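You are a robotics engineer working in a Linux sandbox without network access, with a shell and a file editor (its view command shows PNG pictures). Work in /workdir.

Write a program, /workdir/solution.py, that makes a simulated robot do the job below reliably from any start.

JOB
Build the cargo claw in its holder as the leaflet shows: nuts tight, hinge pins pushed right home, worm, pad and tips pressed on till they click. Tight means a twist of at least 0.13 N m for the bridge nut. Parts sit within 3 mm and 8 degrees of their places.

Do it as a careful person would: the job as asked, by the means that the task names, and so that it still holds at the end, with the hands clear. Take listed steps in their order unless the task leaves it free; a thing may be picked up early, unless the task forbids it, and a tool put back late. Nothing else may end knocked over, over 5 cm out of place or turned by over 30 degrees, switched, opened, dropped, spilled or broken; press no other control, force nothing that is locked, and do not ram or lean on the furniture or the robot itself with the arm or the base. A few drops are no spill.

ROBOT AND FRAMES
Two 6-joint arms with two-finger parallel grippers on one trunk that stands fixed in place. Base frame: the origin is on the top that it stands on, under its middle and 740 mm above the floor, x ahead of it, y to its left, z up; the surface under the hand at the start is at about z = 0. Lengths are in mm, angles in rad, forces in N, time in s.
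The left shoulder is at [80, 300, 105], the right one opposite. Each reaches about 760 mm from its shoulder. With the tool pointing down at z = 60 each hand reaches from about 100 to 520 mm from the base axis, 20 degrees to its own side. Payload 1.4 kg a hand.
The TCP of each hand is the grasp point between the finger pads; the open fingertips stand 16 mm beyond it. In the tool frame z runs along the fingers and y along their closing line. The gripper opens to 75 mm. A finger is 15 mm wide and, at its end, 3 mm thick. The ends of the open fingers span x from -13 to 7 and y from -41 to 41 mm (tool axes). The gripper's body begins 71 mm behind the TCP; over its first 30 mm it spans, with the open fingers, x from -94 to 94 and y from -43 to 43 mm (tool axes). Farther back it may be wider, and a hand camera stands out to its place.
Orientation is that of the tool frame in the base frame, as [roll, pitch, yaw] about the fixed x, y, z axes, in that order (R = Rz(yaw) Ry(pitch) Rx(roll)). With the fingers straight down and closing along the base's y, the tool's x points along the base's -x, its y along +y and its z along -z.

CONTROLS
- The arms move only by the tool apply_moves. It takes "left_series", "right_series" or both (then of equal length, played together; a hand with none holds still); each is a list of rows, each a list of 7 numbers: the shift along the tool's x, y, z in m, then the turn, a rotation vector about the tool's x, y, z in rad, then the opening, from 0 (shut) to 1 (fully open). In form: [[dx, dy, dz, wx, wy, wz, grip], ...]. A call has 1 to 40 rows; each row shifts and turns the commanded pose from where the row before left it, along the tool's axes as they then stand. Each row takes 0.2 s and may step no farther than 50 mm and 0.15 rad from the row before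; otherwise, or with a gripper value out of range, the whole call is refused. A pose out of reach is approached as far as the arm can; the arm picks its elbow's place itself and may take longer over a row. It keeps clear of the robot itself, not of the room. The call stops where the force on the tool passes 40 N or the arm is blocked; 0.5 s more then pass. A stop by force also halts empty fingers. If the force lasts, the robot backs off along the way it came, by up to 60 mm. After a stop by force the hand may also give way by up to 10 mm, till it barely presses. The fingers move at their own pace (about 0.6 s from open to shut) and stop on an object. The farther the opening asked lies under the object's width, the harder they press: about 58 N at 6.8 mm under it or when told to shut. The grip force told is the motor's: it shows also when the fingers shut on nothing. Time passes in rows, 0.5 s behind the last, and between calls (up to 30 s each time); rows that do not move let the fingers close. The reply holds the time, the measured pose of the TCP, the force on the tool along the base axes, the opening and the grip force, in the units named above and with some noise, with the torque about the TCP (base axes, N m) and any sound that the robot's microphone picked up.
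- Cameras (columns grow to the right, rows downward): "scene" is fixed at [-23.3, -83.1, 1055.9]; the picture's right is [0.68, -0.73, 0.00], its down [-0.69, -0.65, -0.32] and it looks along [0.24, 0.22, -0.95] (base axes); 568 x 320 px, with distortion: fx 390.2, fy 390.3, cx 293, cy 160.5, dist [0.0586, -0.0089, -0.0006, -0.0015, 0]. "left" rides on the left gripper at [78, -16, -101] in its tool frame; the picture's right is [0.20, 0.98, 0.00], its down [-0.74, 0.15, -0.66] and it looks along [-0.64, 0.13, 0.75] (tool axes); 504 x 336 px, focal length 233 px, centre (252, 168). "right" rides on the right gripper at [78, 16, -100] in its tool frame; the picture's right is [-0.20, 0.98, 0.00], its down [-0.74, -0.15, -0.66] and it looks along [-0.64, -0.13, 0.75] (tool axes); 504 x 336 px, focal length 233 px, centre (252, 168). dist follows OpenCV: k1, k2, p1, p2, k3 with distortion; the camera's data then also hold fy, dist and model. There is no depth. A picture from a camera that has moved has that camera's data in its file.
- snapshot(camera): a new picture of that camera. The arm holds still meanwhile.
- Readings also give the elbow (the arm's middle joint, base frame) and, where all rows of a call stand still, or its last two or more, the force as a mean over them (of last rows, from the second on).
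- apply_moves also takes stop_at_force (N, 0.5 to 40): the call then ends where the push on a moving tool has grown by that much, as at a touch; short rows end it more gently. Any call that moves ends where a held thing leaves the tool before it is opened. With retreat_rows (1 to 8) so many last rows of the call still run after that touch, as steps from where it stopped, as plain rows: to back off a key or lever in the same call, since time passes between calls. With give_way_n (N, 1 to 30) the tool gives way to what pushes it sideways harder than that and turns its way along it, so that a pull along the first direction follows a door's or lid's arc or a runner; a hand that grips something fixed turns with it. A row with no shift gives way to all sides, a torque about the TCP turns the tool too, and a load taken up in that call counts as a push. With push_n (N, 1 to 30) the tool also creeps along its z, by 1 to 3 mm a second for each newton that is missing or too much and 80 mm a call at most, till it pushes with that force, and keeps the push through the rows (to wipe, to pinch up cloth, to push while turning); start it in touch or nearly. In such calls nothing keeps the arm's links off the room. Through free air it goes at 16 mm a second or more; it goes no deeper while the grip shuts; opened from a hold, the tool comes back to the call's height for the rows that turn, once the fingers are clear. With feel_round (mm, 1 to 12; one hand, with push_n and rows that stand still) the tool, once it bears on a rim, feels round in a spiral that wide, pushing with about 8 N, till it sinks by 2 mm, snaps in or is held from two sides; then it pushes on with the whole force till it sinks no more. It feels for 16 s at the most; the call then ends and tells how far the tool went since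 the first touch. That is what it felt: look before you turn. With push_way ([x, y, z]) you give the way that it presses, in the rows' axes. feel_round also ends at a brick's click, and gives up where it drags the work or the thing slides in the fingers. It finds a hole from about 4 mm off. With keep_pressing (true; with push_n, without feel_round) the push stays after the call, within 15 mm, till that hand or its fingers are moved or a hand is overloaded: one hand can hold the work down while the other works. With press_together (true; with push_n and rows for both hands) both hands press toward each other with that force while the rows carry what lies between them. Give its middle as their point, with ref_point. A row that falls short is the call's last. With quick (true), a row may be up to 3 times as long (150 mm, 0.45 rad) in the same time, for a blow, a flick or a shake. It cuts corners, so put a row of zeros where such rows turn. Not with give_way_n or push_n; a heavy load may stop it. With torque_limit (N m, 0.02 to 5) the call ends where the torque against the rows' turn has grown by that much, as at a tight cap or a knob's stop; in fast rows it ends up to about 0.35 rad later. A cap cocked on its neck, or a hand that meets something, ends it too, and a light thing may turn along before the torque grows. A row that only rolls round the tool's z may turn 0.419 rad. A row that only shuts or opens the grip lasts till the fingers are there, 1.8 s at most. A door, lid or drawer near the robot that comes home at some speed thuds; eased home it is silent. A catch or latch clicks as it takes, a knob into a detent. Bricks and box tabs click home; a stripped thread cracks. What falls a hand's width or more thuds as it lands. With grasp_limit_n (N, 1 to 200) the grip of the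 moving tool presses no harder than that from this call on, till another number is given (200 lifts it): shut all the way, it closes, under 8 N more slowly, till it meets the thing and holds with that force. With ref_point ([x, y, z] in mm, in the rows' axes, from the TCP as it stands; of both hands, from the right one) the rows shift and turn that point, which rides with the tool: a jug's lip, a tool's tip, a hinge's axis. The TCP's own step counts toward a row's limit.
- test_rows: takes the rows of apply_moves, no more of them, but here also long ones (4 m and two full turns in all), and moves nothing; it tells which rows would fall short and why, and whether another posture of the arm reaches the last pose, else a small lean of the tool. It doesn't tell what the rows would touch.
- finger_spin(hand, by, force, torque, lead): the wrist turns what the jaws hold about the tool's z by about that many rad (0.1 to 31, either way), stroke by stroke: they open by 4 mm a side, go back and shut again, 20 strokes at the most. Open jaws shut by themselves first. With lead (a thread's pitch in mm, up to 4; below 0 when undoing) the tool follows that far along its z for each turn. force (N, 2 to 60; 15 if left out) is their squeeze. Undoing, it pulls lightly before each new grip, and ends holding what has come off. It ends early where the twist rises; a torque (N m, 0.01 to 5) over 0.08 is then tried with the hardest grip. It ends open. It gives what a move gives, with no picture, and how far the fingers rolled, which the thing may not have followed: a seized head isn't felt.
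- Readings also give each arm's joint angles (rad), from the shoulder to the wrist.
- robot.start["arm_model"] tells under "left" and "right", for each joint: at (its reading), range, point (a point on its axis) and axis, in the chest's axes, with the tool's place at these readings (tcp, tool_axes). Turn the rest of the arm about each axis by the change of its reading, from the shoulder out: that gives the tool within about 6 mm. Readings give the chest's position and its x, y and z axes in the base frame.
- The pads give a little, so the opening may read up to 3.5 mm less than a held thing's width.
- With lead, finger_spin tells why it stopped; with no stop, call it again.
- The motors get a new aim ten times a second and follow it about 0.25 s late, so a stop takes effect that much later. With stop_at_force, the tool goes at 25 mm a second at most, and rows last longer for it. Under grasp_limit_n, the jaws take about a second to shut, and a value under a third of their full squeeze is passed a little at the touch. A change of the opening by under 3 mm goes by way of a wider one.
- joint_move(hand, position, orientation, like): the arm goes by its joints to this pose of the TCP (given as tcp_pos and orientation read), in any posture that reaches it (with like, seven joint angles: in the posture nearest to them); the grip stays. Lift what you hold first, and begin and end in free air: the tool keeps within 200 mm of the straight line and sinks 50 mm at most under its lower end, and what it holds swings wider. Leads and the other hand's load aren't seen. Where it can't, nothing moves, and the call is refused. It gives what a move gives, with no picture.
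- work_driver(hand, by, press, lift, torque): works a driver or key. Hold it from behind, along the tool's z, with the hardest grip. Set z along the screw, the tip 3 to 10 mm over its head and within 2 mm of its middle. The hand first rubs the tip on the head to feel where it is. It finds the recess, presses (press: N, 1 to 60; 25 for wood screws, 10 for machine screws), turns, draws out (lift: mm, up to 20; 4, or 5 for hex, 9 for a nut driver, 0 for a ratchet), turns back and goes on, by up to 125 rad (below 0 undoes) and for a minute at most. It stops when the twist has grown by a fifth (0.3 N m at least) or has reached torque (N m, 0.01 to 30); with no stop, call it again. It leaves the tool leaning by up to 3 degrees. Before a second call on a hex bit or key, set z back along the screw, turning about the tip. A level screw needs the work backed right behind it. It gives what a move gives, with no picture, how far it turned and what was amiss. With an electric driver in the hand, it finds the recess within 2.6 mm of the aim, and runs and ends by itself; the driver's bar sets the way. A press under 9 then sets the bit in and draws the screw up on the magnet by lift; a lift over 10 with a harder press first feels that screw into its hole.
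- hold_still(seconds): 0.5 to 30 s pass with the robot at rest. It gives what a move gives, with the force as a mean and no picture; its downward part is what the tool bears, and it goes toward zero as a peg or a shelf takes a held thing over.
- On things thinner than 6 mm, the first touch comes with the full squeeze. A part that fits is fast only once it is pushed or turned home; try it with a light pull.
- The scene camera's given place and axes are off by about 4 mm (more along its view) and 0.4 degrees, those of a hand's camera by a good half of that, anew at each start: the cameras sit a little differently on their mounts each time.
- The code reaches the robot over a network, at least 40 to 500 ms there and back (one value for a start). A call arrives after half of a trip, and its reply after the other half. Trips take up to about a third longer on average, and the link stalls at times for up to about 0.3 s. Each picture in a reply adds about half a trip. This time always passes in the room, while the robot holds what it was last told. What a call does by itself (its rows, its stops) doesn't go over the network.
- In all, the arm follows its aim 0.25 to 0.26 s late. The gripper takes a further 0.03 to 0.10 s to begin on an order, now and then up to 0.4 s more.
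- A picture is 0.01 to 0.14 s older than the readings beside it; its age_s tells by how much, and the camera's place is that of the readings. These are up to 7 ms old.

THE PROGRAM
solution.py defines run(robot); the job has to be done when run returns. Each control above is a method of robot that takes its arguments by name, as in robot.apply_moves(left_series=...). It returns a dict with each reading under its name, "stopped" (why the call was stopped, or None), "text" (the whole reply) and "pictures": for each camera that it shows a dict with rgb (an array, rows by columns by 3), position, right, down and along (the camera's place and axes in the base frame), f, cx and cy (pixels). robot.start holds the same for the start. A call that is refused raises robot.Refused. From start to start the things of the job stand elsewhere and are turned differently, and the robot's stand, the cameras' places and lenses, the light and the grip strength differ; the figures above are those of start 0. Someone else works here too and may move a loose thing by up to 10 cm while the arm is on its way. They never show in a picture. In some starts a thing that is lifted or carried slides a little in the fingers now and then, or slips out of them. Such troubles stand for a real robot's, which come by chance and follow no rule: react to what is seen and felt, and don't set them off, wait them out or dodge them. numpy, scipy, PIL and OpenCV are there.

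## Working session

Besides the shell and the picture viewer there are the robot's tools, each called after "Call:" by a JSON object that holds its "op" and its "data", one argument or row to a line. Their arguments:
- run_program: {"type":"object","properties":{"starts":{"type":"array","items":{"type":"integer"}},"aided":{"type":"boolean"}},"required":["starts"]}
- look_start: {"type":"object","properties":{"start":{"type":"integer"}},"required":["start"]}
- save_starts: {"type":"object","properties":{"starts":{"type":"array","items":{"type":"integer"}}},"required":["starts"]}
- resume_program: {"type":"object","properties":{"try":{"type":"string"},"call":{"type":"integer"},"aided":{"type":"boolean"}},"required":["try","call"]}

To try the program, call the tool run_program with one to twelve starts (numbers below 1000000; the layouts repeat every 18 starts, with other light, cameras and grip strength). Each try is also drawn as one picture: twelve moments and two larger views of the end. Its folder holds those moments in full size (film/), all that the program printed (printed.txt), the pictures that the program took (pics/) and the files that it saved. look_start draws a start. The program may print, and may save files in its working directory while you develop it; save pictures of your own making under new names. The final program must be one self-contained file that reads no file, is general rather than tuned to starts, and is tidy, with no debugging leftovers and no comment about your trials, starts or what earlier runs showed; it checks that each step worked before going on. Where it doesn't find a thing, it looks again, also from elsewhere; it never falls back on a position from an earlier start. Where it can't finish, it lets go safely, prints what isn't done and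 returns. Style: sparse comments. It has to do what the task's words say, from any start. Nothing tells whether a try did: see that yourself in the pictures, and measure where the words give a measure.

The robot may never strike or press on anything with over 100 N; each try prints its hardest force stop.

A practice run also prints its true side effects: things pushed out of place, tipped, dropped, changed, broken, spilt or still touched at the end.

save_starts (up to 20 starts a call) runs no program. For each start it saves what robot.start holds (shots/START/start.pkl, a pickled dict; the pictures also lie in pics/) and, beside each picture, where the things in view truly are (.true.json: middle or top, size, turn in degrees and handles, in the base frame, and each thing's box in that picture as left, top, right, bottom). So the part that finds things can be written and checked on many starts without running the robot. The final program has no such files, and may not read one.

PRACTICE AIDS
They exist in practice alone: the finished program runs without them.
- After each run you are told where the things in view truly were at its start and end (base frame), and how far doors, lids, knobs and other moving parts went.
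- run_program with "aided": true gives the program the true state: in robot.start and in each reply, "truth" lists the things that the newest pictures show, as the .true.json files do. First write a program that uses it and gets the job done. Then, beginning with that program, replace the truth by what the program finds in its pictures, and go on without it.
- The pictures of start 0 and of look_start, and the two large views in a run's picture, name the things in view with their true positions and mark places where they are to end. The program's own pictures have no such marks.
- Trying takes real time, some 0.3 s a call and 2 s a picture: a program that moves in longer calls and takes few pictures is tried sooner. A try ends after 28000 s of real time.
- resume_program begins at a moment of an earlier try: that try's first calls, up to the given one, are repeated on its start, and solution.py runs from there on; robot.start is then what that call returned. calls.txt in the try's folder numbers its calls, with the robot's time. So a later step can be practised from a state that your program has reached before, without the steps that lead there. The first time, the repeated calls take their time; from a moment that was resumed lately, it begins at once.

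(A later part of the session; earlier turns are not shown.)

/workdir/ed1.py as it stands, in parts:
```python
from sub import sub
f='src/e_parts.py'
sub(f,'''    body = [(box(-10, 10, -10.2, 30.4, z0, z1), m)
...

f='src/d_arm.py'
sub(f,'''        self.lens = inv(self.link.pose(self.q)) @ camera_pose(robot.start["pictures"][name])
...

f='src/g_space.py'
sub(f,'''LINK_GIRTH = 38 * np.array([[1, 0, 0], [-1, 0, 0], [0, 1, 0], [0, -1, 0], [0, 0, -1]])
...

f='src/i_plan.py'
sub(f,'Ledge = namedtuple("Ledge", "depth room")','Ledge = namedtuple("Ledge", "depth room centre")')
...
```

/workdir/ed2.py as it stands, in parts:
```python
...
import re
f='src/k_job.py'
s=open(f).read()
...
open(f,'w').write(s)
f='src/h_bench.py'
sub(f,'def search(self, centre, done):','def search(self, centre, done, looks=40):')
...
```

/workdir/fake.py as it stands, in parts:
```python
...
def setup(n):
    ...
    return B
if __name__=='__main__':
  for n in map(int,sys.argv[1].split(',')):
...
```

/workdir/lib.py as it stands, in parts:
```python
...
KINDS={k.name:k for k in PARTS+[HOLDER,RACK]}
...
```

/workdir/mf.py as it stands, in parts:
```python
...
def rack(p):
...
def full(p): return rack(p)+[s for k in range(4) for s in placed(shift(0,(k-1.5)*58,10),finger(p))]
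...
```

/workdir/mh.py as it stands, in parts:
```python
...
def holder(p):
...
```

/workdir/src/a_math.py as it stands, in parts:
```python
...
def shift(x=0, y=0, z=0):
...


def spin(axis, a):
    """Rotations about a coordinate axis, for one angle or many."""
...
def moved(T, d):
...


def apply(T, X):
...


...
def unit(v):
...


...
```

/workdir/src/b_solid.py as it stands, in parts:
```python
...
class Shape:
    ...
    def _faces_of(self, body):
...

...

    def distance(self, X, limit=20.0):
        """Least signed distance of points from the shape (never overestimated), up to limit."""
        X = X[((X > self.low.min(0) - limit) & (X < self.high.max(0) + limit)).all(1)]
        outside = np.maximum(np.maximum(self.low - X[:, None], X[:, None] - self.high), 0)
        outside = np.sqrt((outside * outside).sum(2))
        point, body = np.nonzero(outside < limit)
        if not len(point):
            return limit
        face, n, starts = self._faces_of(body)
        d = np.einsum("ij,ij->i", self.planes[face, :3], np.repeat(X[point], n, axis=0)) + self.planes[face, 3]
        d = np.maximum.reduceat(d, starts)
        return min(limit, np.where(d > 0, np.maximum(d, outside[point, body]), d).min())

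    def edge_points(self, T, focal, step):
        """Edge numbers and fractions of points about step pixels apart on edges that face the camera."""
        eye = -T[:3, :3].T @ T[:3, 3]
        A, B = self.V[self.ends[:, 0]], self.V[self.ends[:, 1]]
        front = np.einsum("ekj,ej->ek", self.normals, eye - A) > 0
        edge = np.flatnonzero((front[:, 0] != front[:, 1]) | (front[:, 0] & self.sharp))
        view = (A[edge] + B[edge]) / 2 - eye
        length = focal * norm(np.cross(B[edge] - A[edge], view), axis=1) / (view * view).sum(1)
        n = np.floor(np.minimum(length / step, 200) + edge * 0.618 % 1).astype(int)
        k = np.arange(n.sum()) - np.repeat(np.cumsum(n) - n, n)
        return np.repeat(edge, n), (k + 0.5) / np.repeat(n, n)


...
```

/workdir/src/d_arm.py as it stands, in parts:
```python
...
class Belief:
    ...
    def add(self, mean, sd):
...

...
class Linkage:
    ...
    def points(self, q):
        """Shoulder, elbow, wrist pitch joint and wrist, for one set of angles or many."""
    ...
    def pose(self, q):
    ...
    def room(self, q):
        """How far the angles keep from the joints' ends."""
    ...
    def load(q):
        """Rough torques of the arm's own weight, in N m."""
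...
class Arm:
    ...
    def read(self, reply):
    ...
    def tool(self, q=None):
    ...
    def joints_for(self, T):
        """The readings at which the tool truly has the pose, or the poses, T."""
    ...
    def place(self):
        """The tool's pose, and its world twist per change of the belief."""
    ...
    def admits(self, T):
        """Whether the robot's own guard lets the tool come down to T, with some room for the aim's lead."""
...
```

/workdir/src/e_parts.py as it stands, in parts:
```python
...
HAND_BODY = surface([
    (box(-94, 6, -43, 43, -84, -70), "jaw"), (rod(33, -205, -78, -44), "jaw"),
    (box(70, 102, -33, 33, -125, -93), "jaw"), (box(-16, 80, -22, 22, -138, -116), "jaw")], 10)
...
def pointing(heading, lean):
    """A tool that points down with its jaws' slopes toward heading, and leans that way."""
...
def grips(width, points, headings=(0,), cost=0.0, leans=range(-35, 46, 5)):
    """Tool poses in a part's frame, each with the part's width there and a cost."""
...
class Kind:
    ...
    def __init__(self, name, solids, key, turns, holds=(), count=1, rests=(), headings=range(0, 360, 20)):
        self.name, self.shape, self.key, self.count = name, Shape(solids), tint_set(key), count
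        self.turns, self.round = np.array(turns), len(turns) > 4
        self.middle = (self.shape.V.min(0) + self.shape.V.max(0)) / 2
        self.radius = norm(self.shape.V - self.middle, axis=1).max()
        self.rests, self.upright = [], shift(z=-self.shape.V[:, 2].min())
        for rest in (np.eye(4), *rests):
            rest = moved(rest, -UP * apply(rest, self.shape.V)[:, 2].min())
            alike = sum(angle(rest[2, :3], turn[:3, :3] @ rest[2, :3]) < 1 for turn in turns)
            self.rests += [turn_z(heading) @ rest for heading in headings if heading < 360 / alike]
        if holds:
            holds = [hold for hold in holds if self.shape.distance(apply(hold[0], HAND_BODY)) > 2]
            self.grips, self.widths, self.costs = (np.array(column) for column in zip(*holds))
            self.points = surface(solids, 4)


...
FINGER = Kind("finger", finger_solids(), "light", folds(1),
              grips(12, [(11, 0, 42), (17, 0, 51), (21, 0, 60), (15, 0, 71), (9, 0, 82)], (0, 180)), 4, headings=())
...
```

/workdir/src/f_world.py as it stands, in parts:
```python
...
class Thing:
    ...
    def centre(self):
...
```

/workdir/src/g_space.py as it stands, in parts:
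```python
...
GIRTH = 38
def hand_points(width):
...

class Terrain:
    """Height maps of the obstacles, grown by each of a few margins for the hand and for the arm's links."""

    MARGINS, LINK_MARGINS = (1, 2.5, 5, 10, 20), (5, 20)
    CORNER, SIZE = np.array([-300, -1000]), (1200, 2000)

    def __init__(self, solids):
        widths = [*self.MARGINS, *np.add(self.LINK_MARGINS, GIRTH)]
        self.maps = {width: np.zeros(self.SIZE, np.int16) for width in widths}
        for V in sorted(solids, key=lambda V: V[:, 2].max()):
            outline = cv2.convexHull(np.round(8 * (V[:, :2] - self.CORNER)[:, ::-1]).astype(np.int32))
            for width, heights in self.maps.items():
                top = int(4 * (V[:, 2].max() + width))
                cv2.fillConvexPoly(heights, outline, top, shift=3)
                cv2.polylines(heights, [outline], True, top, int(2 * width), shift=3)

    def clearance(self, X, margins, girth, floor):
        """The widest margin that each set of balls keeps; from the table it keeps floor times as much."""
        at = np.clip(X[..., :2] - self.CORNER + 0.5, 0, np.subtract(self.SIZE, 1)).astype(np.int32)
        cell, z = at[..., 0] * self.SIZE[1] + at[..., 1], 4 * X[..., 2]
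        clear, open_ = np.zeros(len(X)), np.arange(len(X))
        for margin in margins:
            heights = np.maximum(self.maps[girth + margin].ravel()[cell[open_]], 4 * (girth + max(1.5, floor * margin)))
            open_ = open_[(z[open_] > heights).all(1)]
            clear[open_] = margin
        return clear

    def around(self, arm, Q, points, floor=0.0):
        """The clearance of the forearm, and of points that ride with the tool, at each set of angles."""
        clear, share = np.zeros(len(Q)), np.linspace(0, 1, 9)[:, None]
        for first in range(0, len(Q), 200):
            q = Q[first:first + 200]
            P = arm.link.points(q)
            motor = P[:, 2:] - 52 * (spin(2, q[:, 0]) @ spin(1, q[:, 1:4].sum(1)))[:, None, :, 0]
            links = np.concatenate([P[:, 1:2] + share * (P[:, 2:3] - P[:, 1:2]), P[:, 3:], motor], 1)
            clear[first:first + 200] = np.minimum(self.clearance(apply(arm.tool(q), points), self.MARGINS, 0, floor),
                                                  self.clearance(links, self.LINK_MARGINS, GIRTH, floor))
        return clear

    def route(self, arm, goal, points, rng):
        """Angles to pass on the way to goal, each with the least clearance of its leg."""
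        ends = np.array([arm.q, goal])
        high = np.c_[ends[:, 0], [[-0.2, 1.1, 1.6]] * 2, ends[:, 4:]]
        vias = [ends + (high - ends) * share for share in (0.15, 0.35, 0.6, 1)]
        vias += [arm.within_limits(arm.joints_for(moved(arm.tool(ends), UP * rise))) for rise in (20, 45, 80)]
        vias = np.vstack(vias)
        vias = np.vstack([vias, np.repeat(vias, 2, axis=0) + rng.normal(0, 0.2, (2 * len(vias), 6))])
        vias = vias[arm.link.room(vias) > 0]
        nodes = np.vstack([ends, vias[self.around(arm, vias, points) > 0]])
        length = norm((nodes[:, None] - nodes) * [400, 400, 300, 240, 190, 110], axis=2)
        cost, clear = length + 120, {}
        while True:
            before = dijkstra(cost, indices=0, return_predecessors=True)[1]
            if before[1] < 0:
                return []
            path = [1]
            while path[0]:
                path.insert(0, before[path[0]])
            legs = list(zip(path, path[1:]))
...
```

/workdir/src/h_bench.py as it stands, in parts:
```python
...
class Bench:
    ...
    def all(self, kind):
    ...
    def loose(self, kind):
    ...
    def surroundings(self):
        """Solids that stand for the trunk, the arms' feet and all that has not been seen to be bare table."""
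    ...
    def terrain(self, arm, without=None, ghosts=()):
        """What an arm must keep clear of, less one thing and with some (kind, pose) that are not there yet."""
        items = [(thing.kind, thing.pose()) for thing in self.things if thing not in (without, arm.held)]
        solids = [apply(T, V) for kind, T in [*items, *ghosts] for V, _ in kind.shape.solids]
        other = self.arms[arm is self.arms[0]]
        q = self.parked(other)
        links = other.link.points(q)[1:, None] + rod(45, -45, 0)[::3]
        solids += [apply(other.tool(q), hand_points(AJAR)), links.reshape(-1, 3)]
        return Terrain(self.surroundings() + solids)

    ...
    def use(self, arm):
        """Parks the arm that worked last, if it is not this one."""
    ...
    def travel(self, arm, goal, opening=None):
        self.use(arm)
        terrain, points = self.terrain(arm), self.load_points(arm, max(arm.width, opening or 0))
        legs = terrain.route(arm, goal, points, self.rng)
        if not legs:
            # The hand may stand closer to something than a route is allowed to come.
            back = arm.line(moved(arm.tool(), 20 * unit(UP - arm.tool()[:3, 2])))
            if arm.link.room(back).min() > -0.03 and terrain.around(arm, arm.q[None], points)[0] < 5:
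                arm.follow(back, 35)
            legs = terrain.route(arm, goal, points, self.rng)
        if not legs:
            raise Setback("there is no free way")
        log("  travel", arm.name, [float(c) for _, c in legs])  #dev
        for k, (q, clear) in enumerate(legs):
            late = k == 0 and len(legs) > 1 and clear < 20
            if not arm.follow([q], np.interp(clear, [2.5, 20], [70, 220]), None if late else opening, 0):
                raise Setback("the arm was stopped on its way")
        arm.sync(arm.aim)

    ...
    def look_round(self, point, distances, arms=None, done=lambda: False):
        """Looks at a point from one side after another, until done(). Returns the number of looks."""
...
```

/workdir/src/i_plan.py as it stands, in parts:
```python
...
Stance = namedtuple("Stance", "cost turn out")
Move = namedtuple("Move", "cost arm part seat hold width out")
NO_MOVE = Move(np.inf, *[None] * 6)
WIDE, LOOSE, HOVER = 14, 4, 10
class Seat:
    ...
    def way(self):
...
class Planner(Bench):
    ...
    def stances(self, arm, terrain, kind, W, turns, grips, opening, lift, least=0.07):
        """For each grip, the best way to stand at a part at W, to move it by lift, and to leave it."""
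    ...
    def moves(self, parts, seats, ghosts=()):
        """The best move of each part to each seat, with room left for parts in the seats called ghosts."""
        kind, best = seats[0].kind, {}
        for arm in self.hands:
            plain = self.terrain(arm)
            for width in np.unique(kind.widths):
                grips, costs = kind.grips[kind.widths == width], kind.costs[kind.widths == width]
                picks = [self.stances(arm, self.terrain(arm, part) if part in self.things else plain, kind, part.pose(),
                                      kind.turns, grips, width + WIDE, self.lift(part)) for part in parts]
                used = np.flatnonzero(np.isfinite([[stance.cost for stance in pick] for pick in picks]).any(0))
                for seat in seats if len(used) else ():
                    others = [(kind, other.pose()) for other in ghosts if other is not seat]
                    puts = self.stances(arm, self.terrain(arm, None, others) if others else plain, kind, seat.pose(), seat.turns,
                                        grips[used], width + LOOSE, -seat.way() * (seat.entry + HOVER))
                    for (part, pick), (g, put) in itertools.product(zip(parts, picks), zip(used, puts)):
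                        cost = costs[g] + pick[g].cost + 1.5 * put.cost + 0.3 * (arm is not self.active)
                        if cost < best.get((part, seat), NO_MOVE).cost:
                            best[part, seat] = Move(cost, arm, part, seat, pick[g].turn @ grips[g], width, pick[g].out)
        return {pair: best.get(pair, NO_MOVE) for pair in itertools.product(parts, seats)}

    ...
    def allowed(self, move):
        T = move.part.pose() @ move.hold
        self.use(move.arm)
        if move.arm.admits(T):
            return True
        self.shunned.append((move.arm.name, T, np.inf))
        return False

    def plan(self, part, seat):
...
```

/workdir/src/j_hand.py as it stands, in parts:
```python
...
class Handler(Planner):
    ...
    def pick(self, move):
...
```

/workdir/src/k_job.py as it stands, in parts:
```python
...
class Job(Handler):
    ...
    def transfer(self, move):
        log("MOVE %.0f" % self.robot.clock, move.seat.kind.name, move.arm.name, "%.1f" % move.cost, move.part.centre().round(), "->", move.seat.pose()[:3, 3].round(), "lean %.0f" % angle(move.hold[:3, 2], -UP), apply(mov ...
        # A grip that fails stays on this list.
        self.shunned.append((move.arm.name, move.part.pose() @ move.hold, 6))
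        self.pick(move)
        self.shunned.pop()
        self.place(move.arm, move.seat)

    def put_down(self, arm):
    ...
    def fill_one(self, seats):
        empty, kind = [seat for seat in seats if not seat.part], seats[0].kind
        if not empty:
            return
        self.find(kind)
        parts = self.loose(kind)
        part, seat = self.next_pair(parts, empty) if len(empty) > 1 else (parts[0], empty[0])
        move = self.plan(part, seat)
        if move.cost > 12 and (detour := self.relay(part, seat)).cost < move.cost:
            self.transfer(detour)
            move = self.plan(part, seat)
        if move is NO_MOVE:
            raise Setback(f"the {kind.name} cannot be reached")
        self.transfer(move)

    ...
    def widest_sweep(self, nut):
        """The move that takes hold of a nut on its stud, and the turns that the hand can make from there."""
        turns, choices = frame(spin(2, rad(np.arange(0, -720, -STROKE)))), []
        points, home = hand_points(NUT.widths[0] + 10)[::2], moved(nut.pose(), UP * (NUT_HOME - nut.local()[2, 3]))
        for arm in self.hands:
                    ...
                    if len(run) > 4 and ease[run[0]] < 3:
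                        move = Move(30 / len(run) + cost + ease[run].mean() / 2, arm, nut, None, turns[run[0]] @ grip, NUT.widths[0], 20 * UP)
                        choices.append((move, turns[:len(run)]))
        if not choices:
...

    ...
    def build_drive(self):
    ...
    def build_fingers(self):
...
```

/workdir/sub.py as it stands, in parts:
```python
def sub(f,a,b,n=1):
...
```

```bash
cd /workdir; cat > st.py <<'E'
"static feasibility of seats per layout"
from fake import *
import fake
def staged(n,upto):
    B=setup(n); got={}
    class Stop(Exception): pass
    def fill(seats):
        k=seats[0].kind
        if k is upto: got['s']=seats; raise Stop()
        for s,p in zip(seats,B.loose(k)): p.put(s.parent,moved(s.T,-UP*(s.sinks+4.8*(k is NUT))),s.play); s.part,p.seat=p,s
        return [s.part for s in seats]
    B.fill=fill; B.attempt=lambda *a:None
    try: B.build_drive(); B.build_fingers()
    except Stop: pass
    return B,got['s']
def puts(B,seat,seats=()):
    k=seat.kind; o=[]
    for arm in B.arms:
        t=B.terrain(arm,None,[(k,s.pose()) for s in seats if s is not seat]); best=(np.inf,)
        for w in np.unique(k.widths):
            m=k.widths==w; S=B.stances(arm,t,k,seat.pose(),seat.turns,k.grips[m],w+LOOSE,-seat.way()*(seat.entry+HOVER))
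            c=np.array([s.cost for s in S]); g=(1.5*c+k.costs[m]).argmin(); best=min(best,(c[g],np.isfinite(c).sum()))
        o.append('%.1f/%d'%best if len(best)>1 else '-')
    return ','.join(o)
if __name__=='__main__':
    K=KINDS[sys.argv[1]]
    for n in map(int,sys.argv[2].split(',')):
        B,seats=staged(n,K); print(n,B.holder.pose()[:2,3].round(),B.rack.pose()[:2,3].round(),B.ends,'  '.join(puts(B,s) for s in seats),'| with others','  '.join(puts(B,s,seats) for s in seats))
E
export OMP_NUM_THREADS=1; python st.py pin 0,1,2,3,4,5,6,7,8 > f0.txt & python st.py pin 9,10,11,12,13,14,15,16,17 > f13.txt; wait; cat f0.txt f13.txt
```

```text
0 [324. 127.] [369. 348.] [-485.0, 605.0] 1.7/10,-  0.8/31,-  1.5/11,1.7/12  1.6/42,1.1/11 | with others 1.7/10,-  0.8/31,-  1.5/11,1.7/12  1.6/42,1.1/11
1 [ 326. -369.] [ 376. -143.] [-985.0, 525.0] -,1.5/14  -,0.8/26  -,-  -,1.5/42 | with others -,1.5/14  -,0.8/26  -,-  -,1.5/42
2 [ 326. -168.] [352. 142.] [-783, 532] -,1.8/17  1.5/41,1.3/16  1.3/11,1.3/40  -,1.3/11 | with others -,1.8/17  1.5/41,1.3/16  1.3/11,1.3/40  -,1.3/11
3 [276. -17.] [353. 213.] [-632, 683] 2.2/5,2.3/27  0.9/42,1.2/7  1.2/11,1.3/31  5.8/1,1.2/11 | with others 2.2/5,2.3/27  0.9/42,1.2/7  1.2/11,1.3/31  5.8/1,1.2/11
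4 [326.  83.] [398. 342.] [-532, 783] 1.9/10,-  1.3/31,-  1.2/11,1.4/18  1.8/30,1.2/11 | with others 1.9/10,-  1.3/31,-  1.2/11,1.4/18  1.8/30,1.2/11
5 [327. -17.] [378. 284.] [-635.0, 545.0] 2.4/3,-  0.9/39,1.5/6  1.2/11,1.4/31  -,1.2/11 | with others 2.4/3,-  0.9/39,1.5/6  1.2/11,1.4/31  -,1.2/11
6 [ 326. -168.] [396.  98.] [-783, 532] -,1.8/16  1.5/41,1.3/16  1.3/11,1.3/40  -,1.3/11 | with others -,1.8/16  1.5/41,1.3/16  1.3/11,1.3/40  -,1.3/11
7 [326. -73.] [363. 184.] [-688, 627] -,2.8/13  1.4/42,1.5/10  1.2/11,1.3/32  -,1.2/11 | with others -,2.8/13  1.4/42,1.5/10  1.2/11,1.3/32  -,1.2/11
8 [329. 133.] [422. 359.] [np.float64(-485.0), np.float64(825.0)] 1.7/11,-  1.3/31,-  1.5/11,1.9/10  1.6/42,1.2/11 | with others 1.7/11,-  1.3/31,-  1.5/11,1.9/10  1.6/42,1.2/11
9 [326. -15.] [473. 256.] [-630, 685] 4.5/4,-  1.3/39,1.5/5  1.2/11,1.3/29  -,1.2/11 | with others 4.5/4,-  1.3/39,1.5/5  1.2/11,1.3/29  -,1.2/11
10 [ 326. -179.] [417.  83.] [-794, 521] -,1.7/19  1.6/38,1.3/16  1.3/11,1.4/40  -,1.4/11 | with others -,1.7/19  1.6/38,1.3/16  1.3/11,1.4/40  -,1.4/11
11 [326. -67.] [380. 184.] [-682, 633] -,2.8/9  1.4/42,1.5/10  1.2/11,1.3/31  -,1.2/11 | with others -,2.8/9  1.4/42,1.5/10  1.2/11,1.3/31  -,1.2/11
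12 [326. -61.] [339. 195.] [-676, 639] 5.0/1,2.9/8  1.4/42,1.5/10  1.2/11,1.3/31  -,1.2/11 | with others 5.0/1,2.9/8  1.4/42,1.5/10  1.2/11,1.3/31  -,1.2/11
13 [326.  32.] [370. 330.] [-475.0, 795.0] 2.3/7,-  1.3/33,5.0/1  1.2/11,1.4/27  -,1.2/11 | with others 2.3/7,-  1.3/33,5.0/1  1.2/11,1.4/27  -,1.2/11
14 [326. -58.] [358. 210.] [-673, 642] 5.0/1,2.9/8  1.4/42,1.5/9  1.2/11,1.3/31  -,1.2/11 | with others 5.0/1,2.9/8  1.4/42,1.5/9  1.2/11,1.3/31  -,1.2/11
15 [326. -69.] [420. 211.] [-684, 631] -,2.8/11  1.4/42,1.5/10  1.2/11,1.3/32  -,1.2/11 | with others -,2.8/11  1.4/42,1.5/10  1.2/11,1.3/32  -,1.2/11
16 [326. -77.] [370. 162.] [-692, 623] -,2.7/14  1.4/42,1.4/10  1.2/11,1.3/32  -,1.3/11 | with others -,2.7/14  1.4/42,1.4/10  1.2/11,1.3/32  -,1.3/11
17 [326. -64.] [451. 212.] [-679, 636] 5.0/1,2.8/8  1.4/42,1.5/10  1.2/11,1.3/31  -,1.2/11 | with others 5.0/1,2.8/8  1.4/42,1.5/10  1.2/11,1.3/31  -,1.2/11
```

```bash
cd /workdir; cat > t9.py <<'E'
from st import *
B,seats=staged(1,PIN); s=seats[2]; arm=B.arms[1]; t=B.terrain(arm)
for x in (-18,-21):
  for h,ls in ((0,(15,25,35,45)),(180,(-35,-20,0,20,35))):
    for l in ls:
        g=shift(x,0,3.8)@pointing(h,l)@shift(*-PINCH); o=[]
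        for back in (0,33):
            T=moved(s.pose(),-back*s.way())@g; q=arm.joints_for(T[None]); P=arm.link.points(q)
            o.append((q[0].round(2),round(float(arm.link.room(q)[0]),2),t.clearance(apply(T,hand_points(16))[None],t.MARGINS,0,0)[0],t.around(arm,q,np.zeros((1,3))+[0,0,-50])[0]))
        print(x,h,l,*[' '.join(map(str,a)) for a in o],sep=' | ')
B=setup(15)
for p in B.loose(TIP): print(p.centre().round())
print(sorted({(V[:,1].min(),V[:,0].min()) for V in B.surroundings() if V[:,0].max()==900 and V[:,2].max()==20}))
E
python t9.py | sed 's/np.float64//g'
```

```text
-18 | 0 | 15 | [-0.36 -0.26  1.99  1.15  0.1   0.4 ] 0.63 0.0 20.0 | [-0.3  -0.38  2.07  1.2   0.12  0.46] 0.58 2.5 20.0
-18 | 0 | 25 | [-0.3  -0.42  2.12  1.03  0.19  0.43] 0.7 0.0 20.0 | [-0.21 -0.55  2.18  1.11  0.23  0.52] 0.64 1.0 20.0
-18 | 0 | 35 | [-0.21 -0.58  2.25  0.91  0.31  0.47] 0.57 0.0 20.0 | [-0.09 -0.71  2.29  1.03  0.37  0.59] 0.53 0.0 20.0
-18 | 0 | 45 | [-0.11 -0.74  2.38  0.8   0.45  0.51] 0.43 0.0 20.0 | [ 0.07 -0.85  2.4   0.97  0.56  0.67] 0.42 0.0 20.0
-18 | 180 | -35 | [ 0.15 -0.81  2.51  1.01  0.47 -2.32] -0.26 0.0 5.0 | [ 0.43 -0.84  2.5   1.21  0.57 -2.01] 0.05 2.5 0.0
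-18 | 180 | -20 | [-0.07 -0.64  2.32  1.16  0.22 -2.47] -0.41 0.0 20.0 | [ 0.13 -0.74  2.35  1.29  0.27 -2.27] -0.21 5.0 20.0
-18 | 180 | 0 | [-0.27 -0.34  2.05  1.41 -0.   -2.64] -0.58 0.0 20.0 | [-0.17 -0.47  2.13  1.46 -0.   -2.54] -0.48 1.0 20.0
-18 | 180 | 20 | [-0.4  -0.02  1.79  1.68 -0.13 -2.79] -0.73 0.0 2.5 | [-0.34 -0.14  1.9   1.68 -0.14 -2.73] -0.68 0.0 20.0
-18 | 180 | 35 | [-0.46  0.22  1.6   1.89 -0.18 -2.88] -0.82 0.0 0.0 | [-0.42  0.11  1.73  1.86 -0.2  -2.85] -0.79 0.0 5.0
-21 | 0 | 15 | [-0.36 -0.27  1.99  1.15  0.1   0.4 ] 0.62 0.0 20.0 | [-0.29 -0.4   2.07  1.2   0.12  0.47] 0.57 5.0 20.0
-21 | 0 | 25 | [-0.29 -0.44  2.12  1.03  0.2   0.44] 0.69 0.0 20.0 | [-0.2  -0.56  2.18  1.12  0.23  0.53] 0.63 1.0 20.0
-21 | 0 | 35 | [-0.2  -0.6   2.25  0.92  0.31  0.48] 0.56 0.0 20.0 | [-0.07 -0.72  2.29  1.04  0.38  0.6 ] 0.52 0.0 20.0
-21 | 0 | 45 | [-0.09 -0.75  2.38  0.81  0.46  0.52] 0.43 2.5 20.0 | [ 0.09 -0.85  2.4   0.99  0.57  0.69] 0.42 0.0 20.0
-21 | 180 | -35 | [ 0.17 -0.81  2.51  1.03  0.48 -2.3 ] -0.24 0.0 5.0 | [ 0.46 -0.84  2.5   1.23  0.57 -1.97] 0.09 1.0 0.0
-21 | 180 | -20 | [-0.05 -0.65  2.32  1.17  0.23 -2.45] -0.39 0.0 20.0 | [ 0.15 -0.75  2.35  1.3   0.28 -2.25] -0.19 5.0 20.0
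-21 | 180 | 0 | [-0.27 -0.35  2.06  1.41 -0.   -2.64] -0.58 0.0 20.0 | [-0.16 -0.48  2.13  1.46 -0.   -2.53] -0.47 2.5 20.0
-21 | 180 | 20 | [-0.4  -0.03  1.8   1.68 -0.13 -2.79] -0.73 0.0 5.0 | [-0.34 -0.15  1.91  1.68 -0.15 -2.73] -0.67 0.0 20.0
-21 | 180 | 35 | [-0.46  0.21  1.61  1.88 -0.18 -2.88] -0.82 0.0 0.0 | [-0.41  0.1   1.75  1.86 -0.2  -2.84] -0.78 1.0 5.0
[471. -66.  10.]
[ 335. -333.   10.]
[ 400. -449.   10.]
[ 400. -329.   10.]
[((-280.0), (700.0)), ((-260.0), (700.0)), ((-240.0), (700.0)), ((-220.0), (700.0)), ((-200.0), (500.0)), ((-180.0), (500.0)), ((-160.0), (500.0)), ((-140.0), (500.0)), ((-120.0), (500.0)), ((-100.0), (510.0)), ((-80.0), (510.0)), ((-60.0), (510.0)), ((-40.0), (470.0)), ((-20.0), (470.0)), ((0.0), (470.0)), ((20.0), (470.0)), ((40.0), (470.0)), ((60.0), (470.0)), ((80.0), (500.0)), ((100.0), (520.0)), ((120.0), (520.0)), ((140.0), (520.0))]
```

```bash
cd /workdir; cat > t9.py <<'E'
from st import *
B,seats=staged(1,PIN); s=seats[2]; arm=B.arms[1]; t=B.terrain(arm)
for x,z in ((-21,3.8),(-21,1),(-22.5,3.8)):
    for l in (25,30,35,40,45):
        g=shift(x,0,z)@pointing(0,l)@shift(*-PINCH); o=[]
        for back in (0,26,33):
            T=moved(s.pose(),-back*s.way())@g; X=apply(T,hand_points(16))
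            ds={th.kind.name:th.shape.distance(apply(inv(th.pose()),X)) for th in B.things if th.gap(B.holder)<150}; k=min(ds,key=ds.get)
            o.append('%s %.1f c%.1f foot %.0f z%.0f'%(k,ds[k],t.clearance(X[None],t.MARGINS,0,0)[0],norm((X-arm.link.base)[X[:,2]<150][:,:2],axis=1).min(),X[:,2].min()))
        print(x,z,l,*o,sep=' | ')
E
python t9.py; python - <<'E'
import cv2,numpy as np
a=cv2.imread('/workdir/runs/017_start11/film/10_376s.png'); print(a.shape); b=cv2.imread('/workdir/shots/15/pics/000_scene.png') if __import__('os').path.exists('/workdir/shots/15/pics/000_scene.png') else None
import pickle
s=pickle.load(open('/workdir/shots/15/start.pkl','rb')); im=s['pictures']['scene']['rgb'][:,:,::-1]
cv2.imwrite('/workdir/v/a.png',cv2.resize(im,None,fx=2,fy=2,interpolation=cv2.INTER_CUBIC))
E
```

```text
-21 | 3.8 | 25 | bridge 6.2 c0.0 foot 80 z60 | holder 18.5 c2.5 foot 64 z60 | holder 19.1 c1.0 foot 61 z60
-21 | 3.8 | 30 | bridge 7.4 c0.0 foot 75 z60 | holder 18.8 c1.0 foot 62 z60 | holder 19.3 c0.0 foot 59 z60
-21 | 3.8 | 35 | bridge 7.7 c0.0 foot 72 z59 | holder 19.1 c0.0 foot 60 z59 | holder 19.7 c0.0 foot 58 z59
-21 | 3.8 | 40 | bridge 8.4 c1.0 foot 70 z59 | holder 19.1 c0.0 foot 59 z59 | holder 19.7 c0.0 foot 57 z59
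-21 | 3.8 | 45 | bridge 9.1 c2.5 foot 68 z59 | holder 19.3 c0.0 foot 58 z59 | finger 20.0 c0.0 foot 57 z59
-21 | 1 | 25 | bridge 6.0 c0.0 foot 80 z57 | holder 18.2 c2.5 foot 64 z57 | holder 18.8 c1.0 foot 61 z57
-21 | 1 | 30 | bridge 6.3 c0.0 foot 75 z57 | holder 18.3 c1.0 foot 62 z57 | holder 19.1 c0.0 foot 59 z57
-21 | 1 | 35 | bridge 7.7 c0.0 foot 72 z57 | holder 18.5 c0.0 foot 60 z57 | holder 19.3 c0.0 foot 58 z57
-21 | 1 | 40 | bridge 8.4 c0.0 foot 70 z57 | holder 18.8 c0.0 foot 59 z57 | holder 19.7 c0.0 foot 57 z57
-21 | 1 | 45 | bridge 9.1 c0.0 foot 68 z57 | holder 19.1 c0.0 foot 58 z57 | holder 19.7 c0.0 foot 57 z57
-22.5 | 3.8 | 25 | bridge 6.7 c0.0 foot 79 z60 | holder 18.8 c2.5 foot 64 z60 | holder 19.3 c0.0 foot 61 z60
-22.5 | 3.8 | 30 | bridge 7.6 c0.0 foot 74 z60 | holder 19.1 c0.0 foot 61 z60 | holder 19.7 c0.0 foot 59 z60
-22.5 | 3.8 | 35 | bridge 8.3 c1.0 foot 71 z59 | holder 19.1 c0.0 foot 59 z59 | holder 19.7 c0.0 foot 58 z59
-22.5 | 3.8 | 40 | bridge 9.0 c1.0 foot 69 z59 | holder 19.2 c0.0 foot 58 z59 | finger 20.0 c0.0 foot 57 z59
-22.5 | 3.8 | 45 | bridge 10.0 c2.5 foot 67 z59 | holder 19.7 c0.0 foot 58 z59 | finger 20.0 c0.0 foot 57 z59
(400, 640, 3)
```

View /workdir/v/a.png

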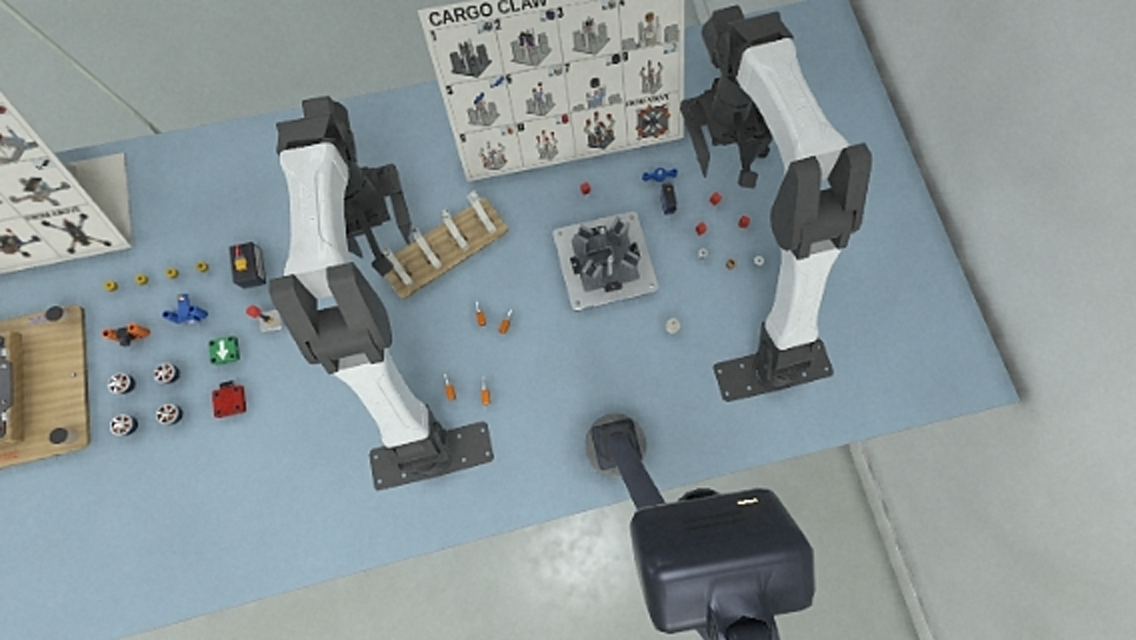

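```bash
cd /workdir; cat > ed3.py <<'E'
from sub import sub
f='src/b_solid.py'
s=open(f).read(); a=s.index('    def distance(self'); b=s.index('    def edge_points')
s=s[:a]+'''    def distances(self, X, limit=20.0):
        """Signed distances of points from the shape (never overestimated), up to limit."""
        least = np.full(len(X), limit)
        near = np.flatnonzero(((X > self.low.min(0) - limit) & (X < self.high.max(0) + limit)).all(1))
        outside = norm(np.maximum(np.maximum(self.low - X[near, None], X[near, None] - self.high), 0), axis=2)
        point, body = np.nonzero(outside < limit)
        if len(point):
            face, n, starts = self._faces_of(body)
            d = np.einsum("ij,ij->i", self.planes[face, :3], np.repeat(X[near[point]], n, axis=0)) + self.planes[face, 3]
            d = np.maximum.reduceat(d, starts)
            np.minimum.at(least, near[point], np.where(d > 0, np.maximum(d, outside[point, body]), d))
        return least

'''+s[b:]
open(f,'w').write(s)
sub('src/e_parts.py','self.shape.distance(apply(hold[0], HAND_BODY)) > 2','self.shape.distances(apply(hold[0], HAND_BODY)).min() > 2')
f='src/g_space.py'
s=open(f).read(); a=s.index('class Terrain'); b=s.index('    def route')
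s=s[:a]+'''class Terrain:
    """Height maps of the obstacles, grown by each of a few margins for the hand and for the arm's links.
    The claw's fingers overhang, so the hand is tested against their true shape."""

    MARGINS, LINK_MARGINS = (1, 2.5, 5, 10, 20), (5, 20)
    CORNER, SIZE = np.array([-300, -1000]), (1200, 2000)

    def __init__(self, solids, fingers):
        bulges = [apply(T, V) for T in fingers for V, _ in FINGER.shape.solids]
        self.fingers, self.beside_finger = fingers, self.heights(bulges, [20])[20]
        self.maps = self.heights(solids, self.MARGINS) | self.heights(solids + bulges, np.add(self.LINK_MARGINS, GIRTH))

    def heights(self, solids, widths):
        maps = {width: np.zeros(self.SIZE, np.int16) for width in widths}
        for V in sorted(solids, key=lambda V: V[:, 2].max()):
            outline = cv2.convexHull(np.round(8 * (V[:, :2] - self.CORNER)[:, ::-1]).astype(np.int32))
            for width, heights in maps.items():
                top = int(4 * (V[:, 2].max() + width))
                cv2.fillConvexPoly(heights, outline, top, shift=3)
                cv2.polylines(heights, [outline], True, top, int(2 * width), shift=3)
        return {width: heights.ravel() for width, heights in maps.items()}

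    def clearance(self, X, margins, girth, floor):
        """The widest margin that each set of balls keeps; from the table it keeps floor times as much."""
        at = np.clip(X[..., :2] - self.CORNER + 0.5, 0, np.subtract(self.SIZE, 1)).astype(np.int32)
        cell, z = at[..., 0] * self.SIZE[1] + at[..., 1], 4 * X[..., 2]
        clear, open_ = np.zeros(len(X)), np.arange(len(X))
        for margin in margins:
            heights = np.maximum(self.maps[girth + margin][cell[open_]], 4 * (girth + max(1.5, floor * margin)))
            open_ = open_[(z[open_] > heights).all(1)]
            clear[open_] = margin
        if not girth:
            row, point = np.nonzero((z < self.beside_finger[cell]) & (clear > 0)[:, None])
            for T in self.fingers if len(row) else ():
                gaps = FINGER.shape.distances(apply(inv(T), X[row, point]))
                np.minimum.at(clear, row, gaps * (gaps > 1.3))
        return clear

    def around(self, arm, Q, points, floor=0.0):
        """The clearance of the forearm, and of points that ride with the tool, at each set of angles."""
        clear, share = np.zeros(len(Q)), np.linspace(0, 1, 9)[:, None]
        for first in range(0, len(Q), 200):
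            q = Q[first:first + 200]
            P = arm.link.points(q)
            motor = P[:, 2:] - 52 * (spin(2, q[:, 0]) @ spin(1, q[:, 1:4].sum(1)))[:, None, :, 0]
            links = np.concatenate([P[:, 1:2] + share * (P[:, 2:3] - P[:, 1:2]), P[:, 3:], motor], 1)
            clear[first:first + 200] = np.minimum(self.clearance(apply(arm.tool(q), points), self.MARGINS, 0, floor),
                                                  self.clearance(links, self.LINK_MARGINS, GIRTH, floor))
        return clear

'''+s[b:]
open(f,'w').write(s)
f='src/h_bench.py'
sub(f,'''        items = [(thing.kind, thing.pose()) for thing in self.things if thing not in (without, arm.held)]
        solids = [apply(T, V) for kind, T in [*items, *ghosts] for V, _ in kind.shape.solids]
''','''        items = [(thing.kind, thing.pose()) for thing in self.things if thing not in (without, arm.held)] + list(ghosts)
        solids = [apply(T, V) for kind, T in items if kind is not FINGER for V, _ in kind.shape.solids]
''')
sub(f,'return Terrain(self.surroundings() + solids)','return Terrain(self.surroundings() + solids, [T for kind, T in items if kind is FINGER])')
f='src/i_plan.py'
sub(f,'Move = namedtuple("Move", "cost arm part seat hold width out")\nNO_MOVE = Move(np.inf, *[None] * 6)','Move = namedtuple("Move", "cost arm part seat hold width out put")\nNO_MOVE = Move(np.inf, *[None] * 7)')
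sub(f,'''                            best[part, seat] = Move(cost, arm, part, seat, pick[g].turn @ grips[g], width, pick[g].out)''',
'''                            best[part, seat] = Move(cost, arm, part, seat, pick[g].turn @ grips[g], width, pick[g].out,
                                                    seat.pose() @ put.turn @ grips[g])''')
sub(f,'''        T = move.part.pose() @ move.hold
        self.use(move.arm)
        if move.arm.admits(T):
            return True
        self.shunned.append((move.arm.name, T, np.inf))
        return False
''','''        """Asks the robot's own guard about both ends of a move."""
        self.use(move.arm)
        for T, away in ((move.part.pose() @ move.hold, 0), (move.put, -move.seat.way() * (move.seat.entry + HOVER))):
            if not move.arm.admits(moved(T, away)):
                self.shunned.append((move.arm.name, T, np.inf))
                return False
        return True
''')
sub('src/d_arm.py','20 * unit(','16 * unit(')
f='src/k_job.py'
sub(f,'NUT.widths[0], 20 * UP)','NUT.widths[0], 20 * UP, None)')
sub(f,'''        self.shunned.pop()
        self.place(move.arm, move.seat)
''','''        self.shunned[-1] = move.arm.name, move.put, 2
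        self.place(move.arm, move.seat)
        self.shunned.pop()
''')
sub(f,'''        if move is NO_MOVE:
            raise Setback''','''        if move is NO_MOVE:
            self.look_round(part.centre(), (260, 200))
            raise Setback''')
sub(f,"# A grip that fails stays on this list.","# A stance that fails stays on this list.")
E
python ed3.py; sed -i 's/^KEEP=.*/KEEP=("MOVE","SETBACK","TIGHTEN")+tuple(sys.argv[2:])/' fake.py; export OMP_NUM_THREADS=1; python st.py pin 0,1,3,5,7 | cut -d'|' -f1 > f0.txt & python st.py pin 9,11,12,13 | cut -d'|' -f1 > f13.txt; wait; cat f0.txt f13.txt; python st.py servo 0,1,3,7| cut -d'|' -f1
```

```text
0 [324. 127.] [369. 348.] [-485.0, 605.0] 1.7/12,-  0.8/32,-  1.3/11,1.7/13  1.3/43,0.7/11 
1 [ 326. -369.] [ 376. -143.] [-985.0, 525.0] -,1.5/16  -,0.8/27  -,-  -,1.1/43 
3 [276. -17.] [353. 213.] [-632, 683] 2.2/8,1.8/37  0.9/43,1.0/8  1.2/11,1.3/32  2.4/2,0.8/11 
5 [327. -17.] [378. 284.] [-635.0, 545.0] 2.4/5,2.1/6  0.9/41,1.0/7  1.2/11,1.4/32  -,0.7/11 
7 [326. -73.] [363. 184.] [-688, 627] -,2.1/14  0.9/43,1.0/11  1.2/11,1.3/37  -,0.8/11 
9 [326. -15.] [473. 256.] [-630, 685] 4.4/5,-  0.9/40,1.0/6  1.2/11,1.3/32  -,0.7/11 
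11 [326. -67.] [380. 184.] [-682, 633] 4.4/1,2.2/10  0.9/43,1.0/11  1.2/11,1.3/35  -,0.8/11 
12 [326. -61.] [339. 195.] [-676, 639] 4.4/2,2.3/9  0.9/43,1.0/11  1.2/11,1.3/34  -,0.8/11 
13 [326.  32.] [370. 330.] [-475.0, 795.0] 2.3/8,2.2/6  0.8/34,1.5/2  1.2/11,1.4/29  2.3/7,0.7/11 
0 [324. 127.] [369. 348.] [-485.0, 605.0] 2.0/8,2.5/4 
1 [ 326. -369.] [ 376. -143.] [-985.0, 525.0] -,1.9/8 
3 [276. -17.] [353. 213.] [-632, 683] 2.1/8,2.1/8 
7 [326. -73.] [363. 184.] [-688, 627] 2.1/12,2.0/8 
```

```bash
cd /workdir && ls && wc -l src/*.py drive.py lib.py fake.py st.py && cat drive.py
```

```text
__pycache__
an1.py
an2.py
an3.py
an4.py
an5.py
an6.py
an7.py
an8.py
ba0.py
bak
cal2.pkl
cal3.pkl
calib1.py
calib2.py
calib3.py
calib3b.py
calib4.py
calib5.py
core.py
crop1.py
d1.py
d2.py
d6.py
dev.py
drive.py
ed1.py
ed2.py
ed3.py
f0.txt
f13.txt
fake.py
findh.py
finger.pkl
fv.pkl
geo.py
h0.pkl
h1.pkl
h2.pkl
holders.pkl
jaw.pkl
kin.py
layouts.pkl
lg
lib.py
mf.py
mh.py
mj.py
mklay.py
mklay0.py
mp.py
p1.py
p2.py
p3.py
p4.py
p5.py
p6.py
p7.py
parts.pkl
pics
q.py
rf.py
runs
shots
sim0.py
solution.py
src
st.py
start0
sub.py
t1.py
t2.py
t3.py
t4.py
t5.py
t6.py
t9.py
tools.py
tri.py
truth.py
v
v.py
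   113 src/a_math.py
   171 src/b_solid.py
   193 src/c_fit.py
   407 src/d_arm.py
   133 src/e_parts.py
   259 src/f_world.py
    90 src/g_space.py
   180 src/h_bench.py
   154 src/i_plan.py
   339 src/j_hand.py
   193 src/k_job.py
    40 drive.py
   147 lib.py
    63 fake.py
    28 st.py
  2510 total
import sys; sys.path.insert(0,'/workdir')
from lib import *
import traceback,resource
CAP=2150
class Cap(Exception): pass
def run(robot):
    n=int(re.findall(r'start(\d+)',os.getcwd())[0])
    robot=Spy(robot); b=Job(robot); pickle.dump(robot.start,open('start.pkl','wb')); spy_views(b)
    fill,send,attempt=Job.fill,Arm.send,Job.attempt
    def snd(a,*k,**o):
        if robot.clock>CAP: raise Cap()
        return send(a,*k,**o)
    def att(b,step,tries):
        try: return attempt(b,step,min(tries,4))
        except Setback as e:
            log('FAILED',e)
            if tries==6: raise
    def fil(b,seats):
        seats=[s for s in seats if s.parent is not None]
        if not seats: return [None]
        try: return fill(b,seats)
        except Setback as e:
            log('FAILED',seats[0].kind.name,e); return [s.part for s in seats if s.part or len(seats)==1]
    def find(b,kind,old=Job.find):
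        if getattr(b,'gone',{}).get(kind.name,0)>=1 and not b.loose(kind): raise Setback('gone')
        if getattr(b,'gone',{}).get(kind.name,0)>=1: return
        try: old(b,kind)
        finally:
            if len(b.all(kind))<kind.count: b.gone={**getattr(b,'gone',{}),kind.name:1}
    Job.fill,Arm.send,Job.attempt,Job.find=fil,snd,att,find
    try:
        b.wake(); b.attempt(b.survey,2); dump(b)
        log('SURVEY',robot.clock,[a.name for a in b.hands],b.ends,{k.name:len(b.all(k)) for k in PARTS if len(b.all(k))!=k.count},truth_error(b,[t for r in RECORD for t in r['truth'] or []])[:0])
        b.build_drive()
        b.build_fingers()
        b.finish()
    except Cap: log('CAPPED')
    except Exception: log('CRASH',traceback.format_exc()[-900:])
    log('END',robot.clock,len(RECORD),'cpu %.0f'%time.process_time(),'rss',resource.getrusage(0).ru_maxrss//1000)
    pickle.dump(RECORD,open('rec.pkl','wb')); dump(b,'end.pkl')
```

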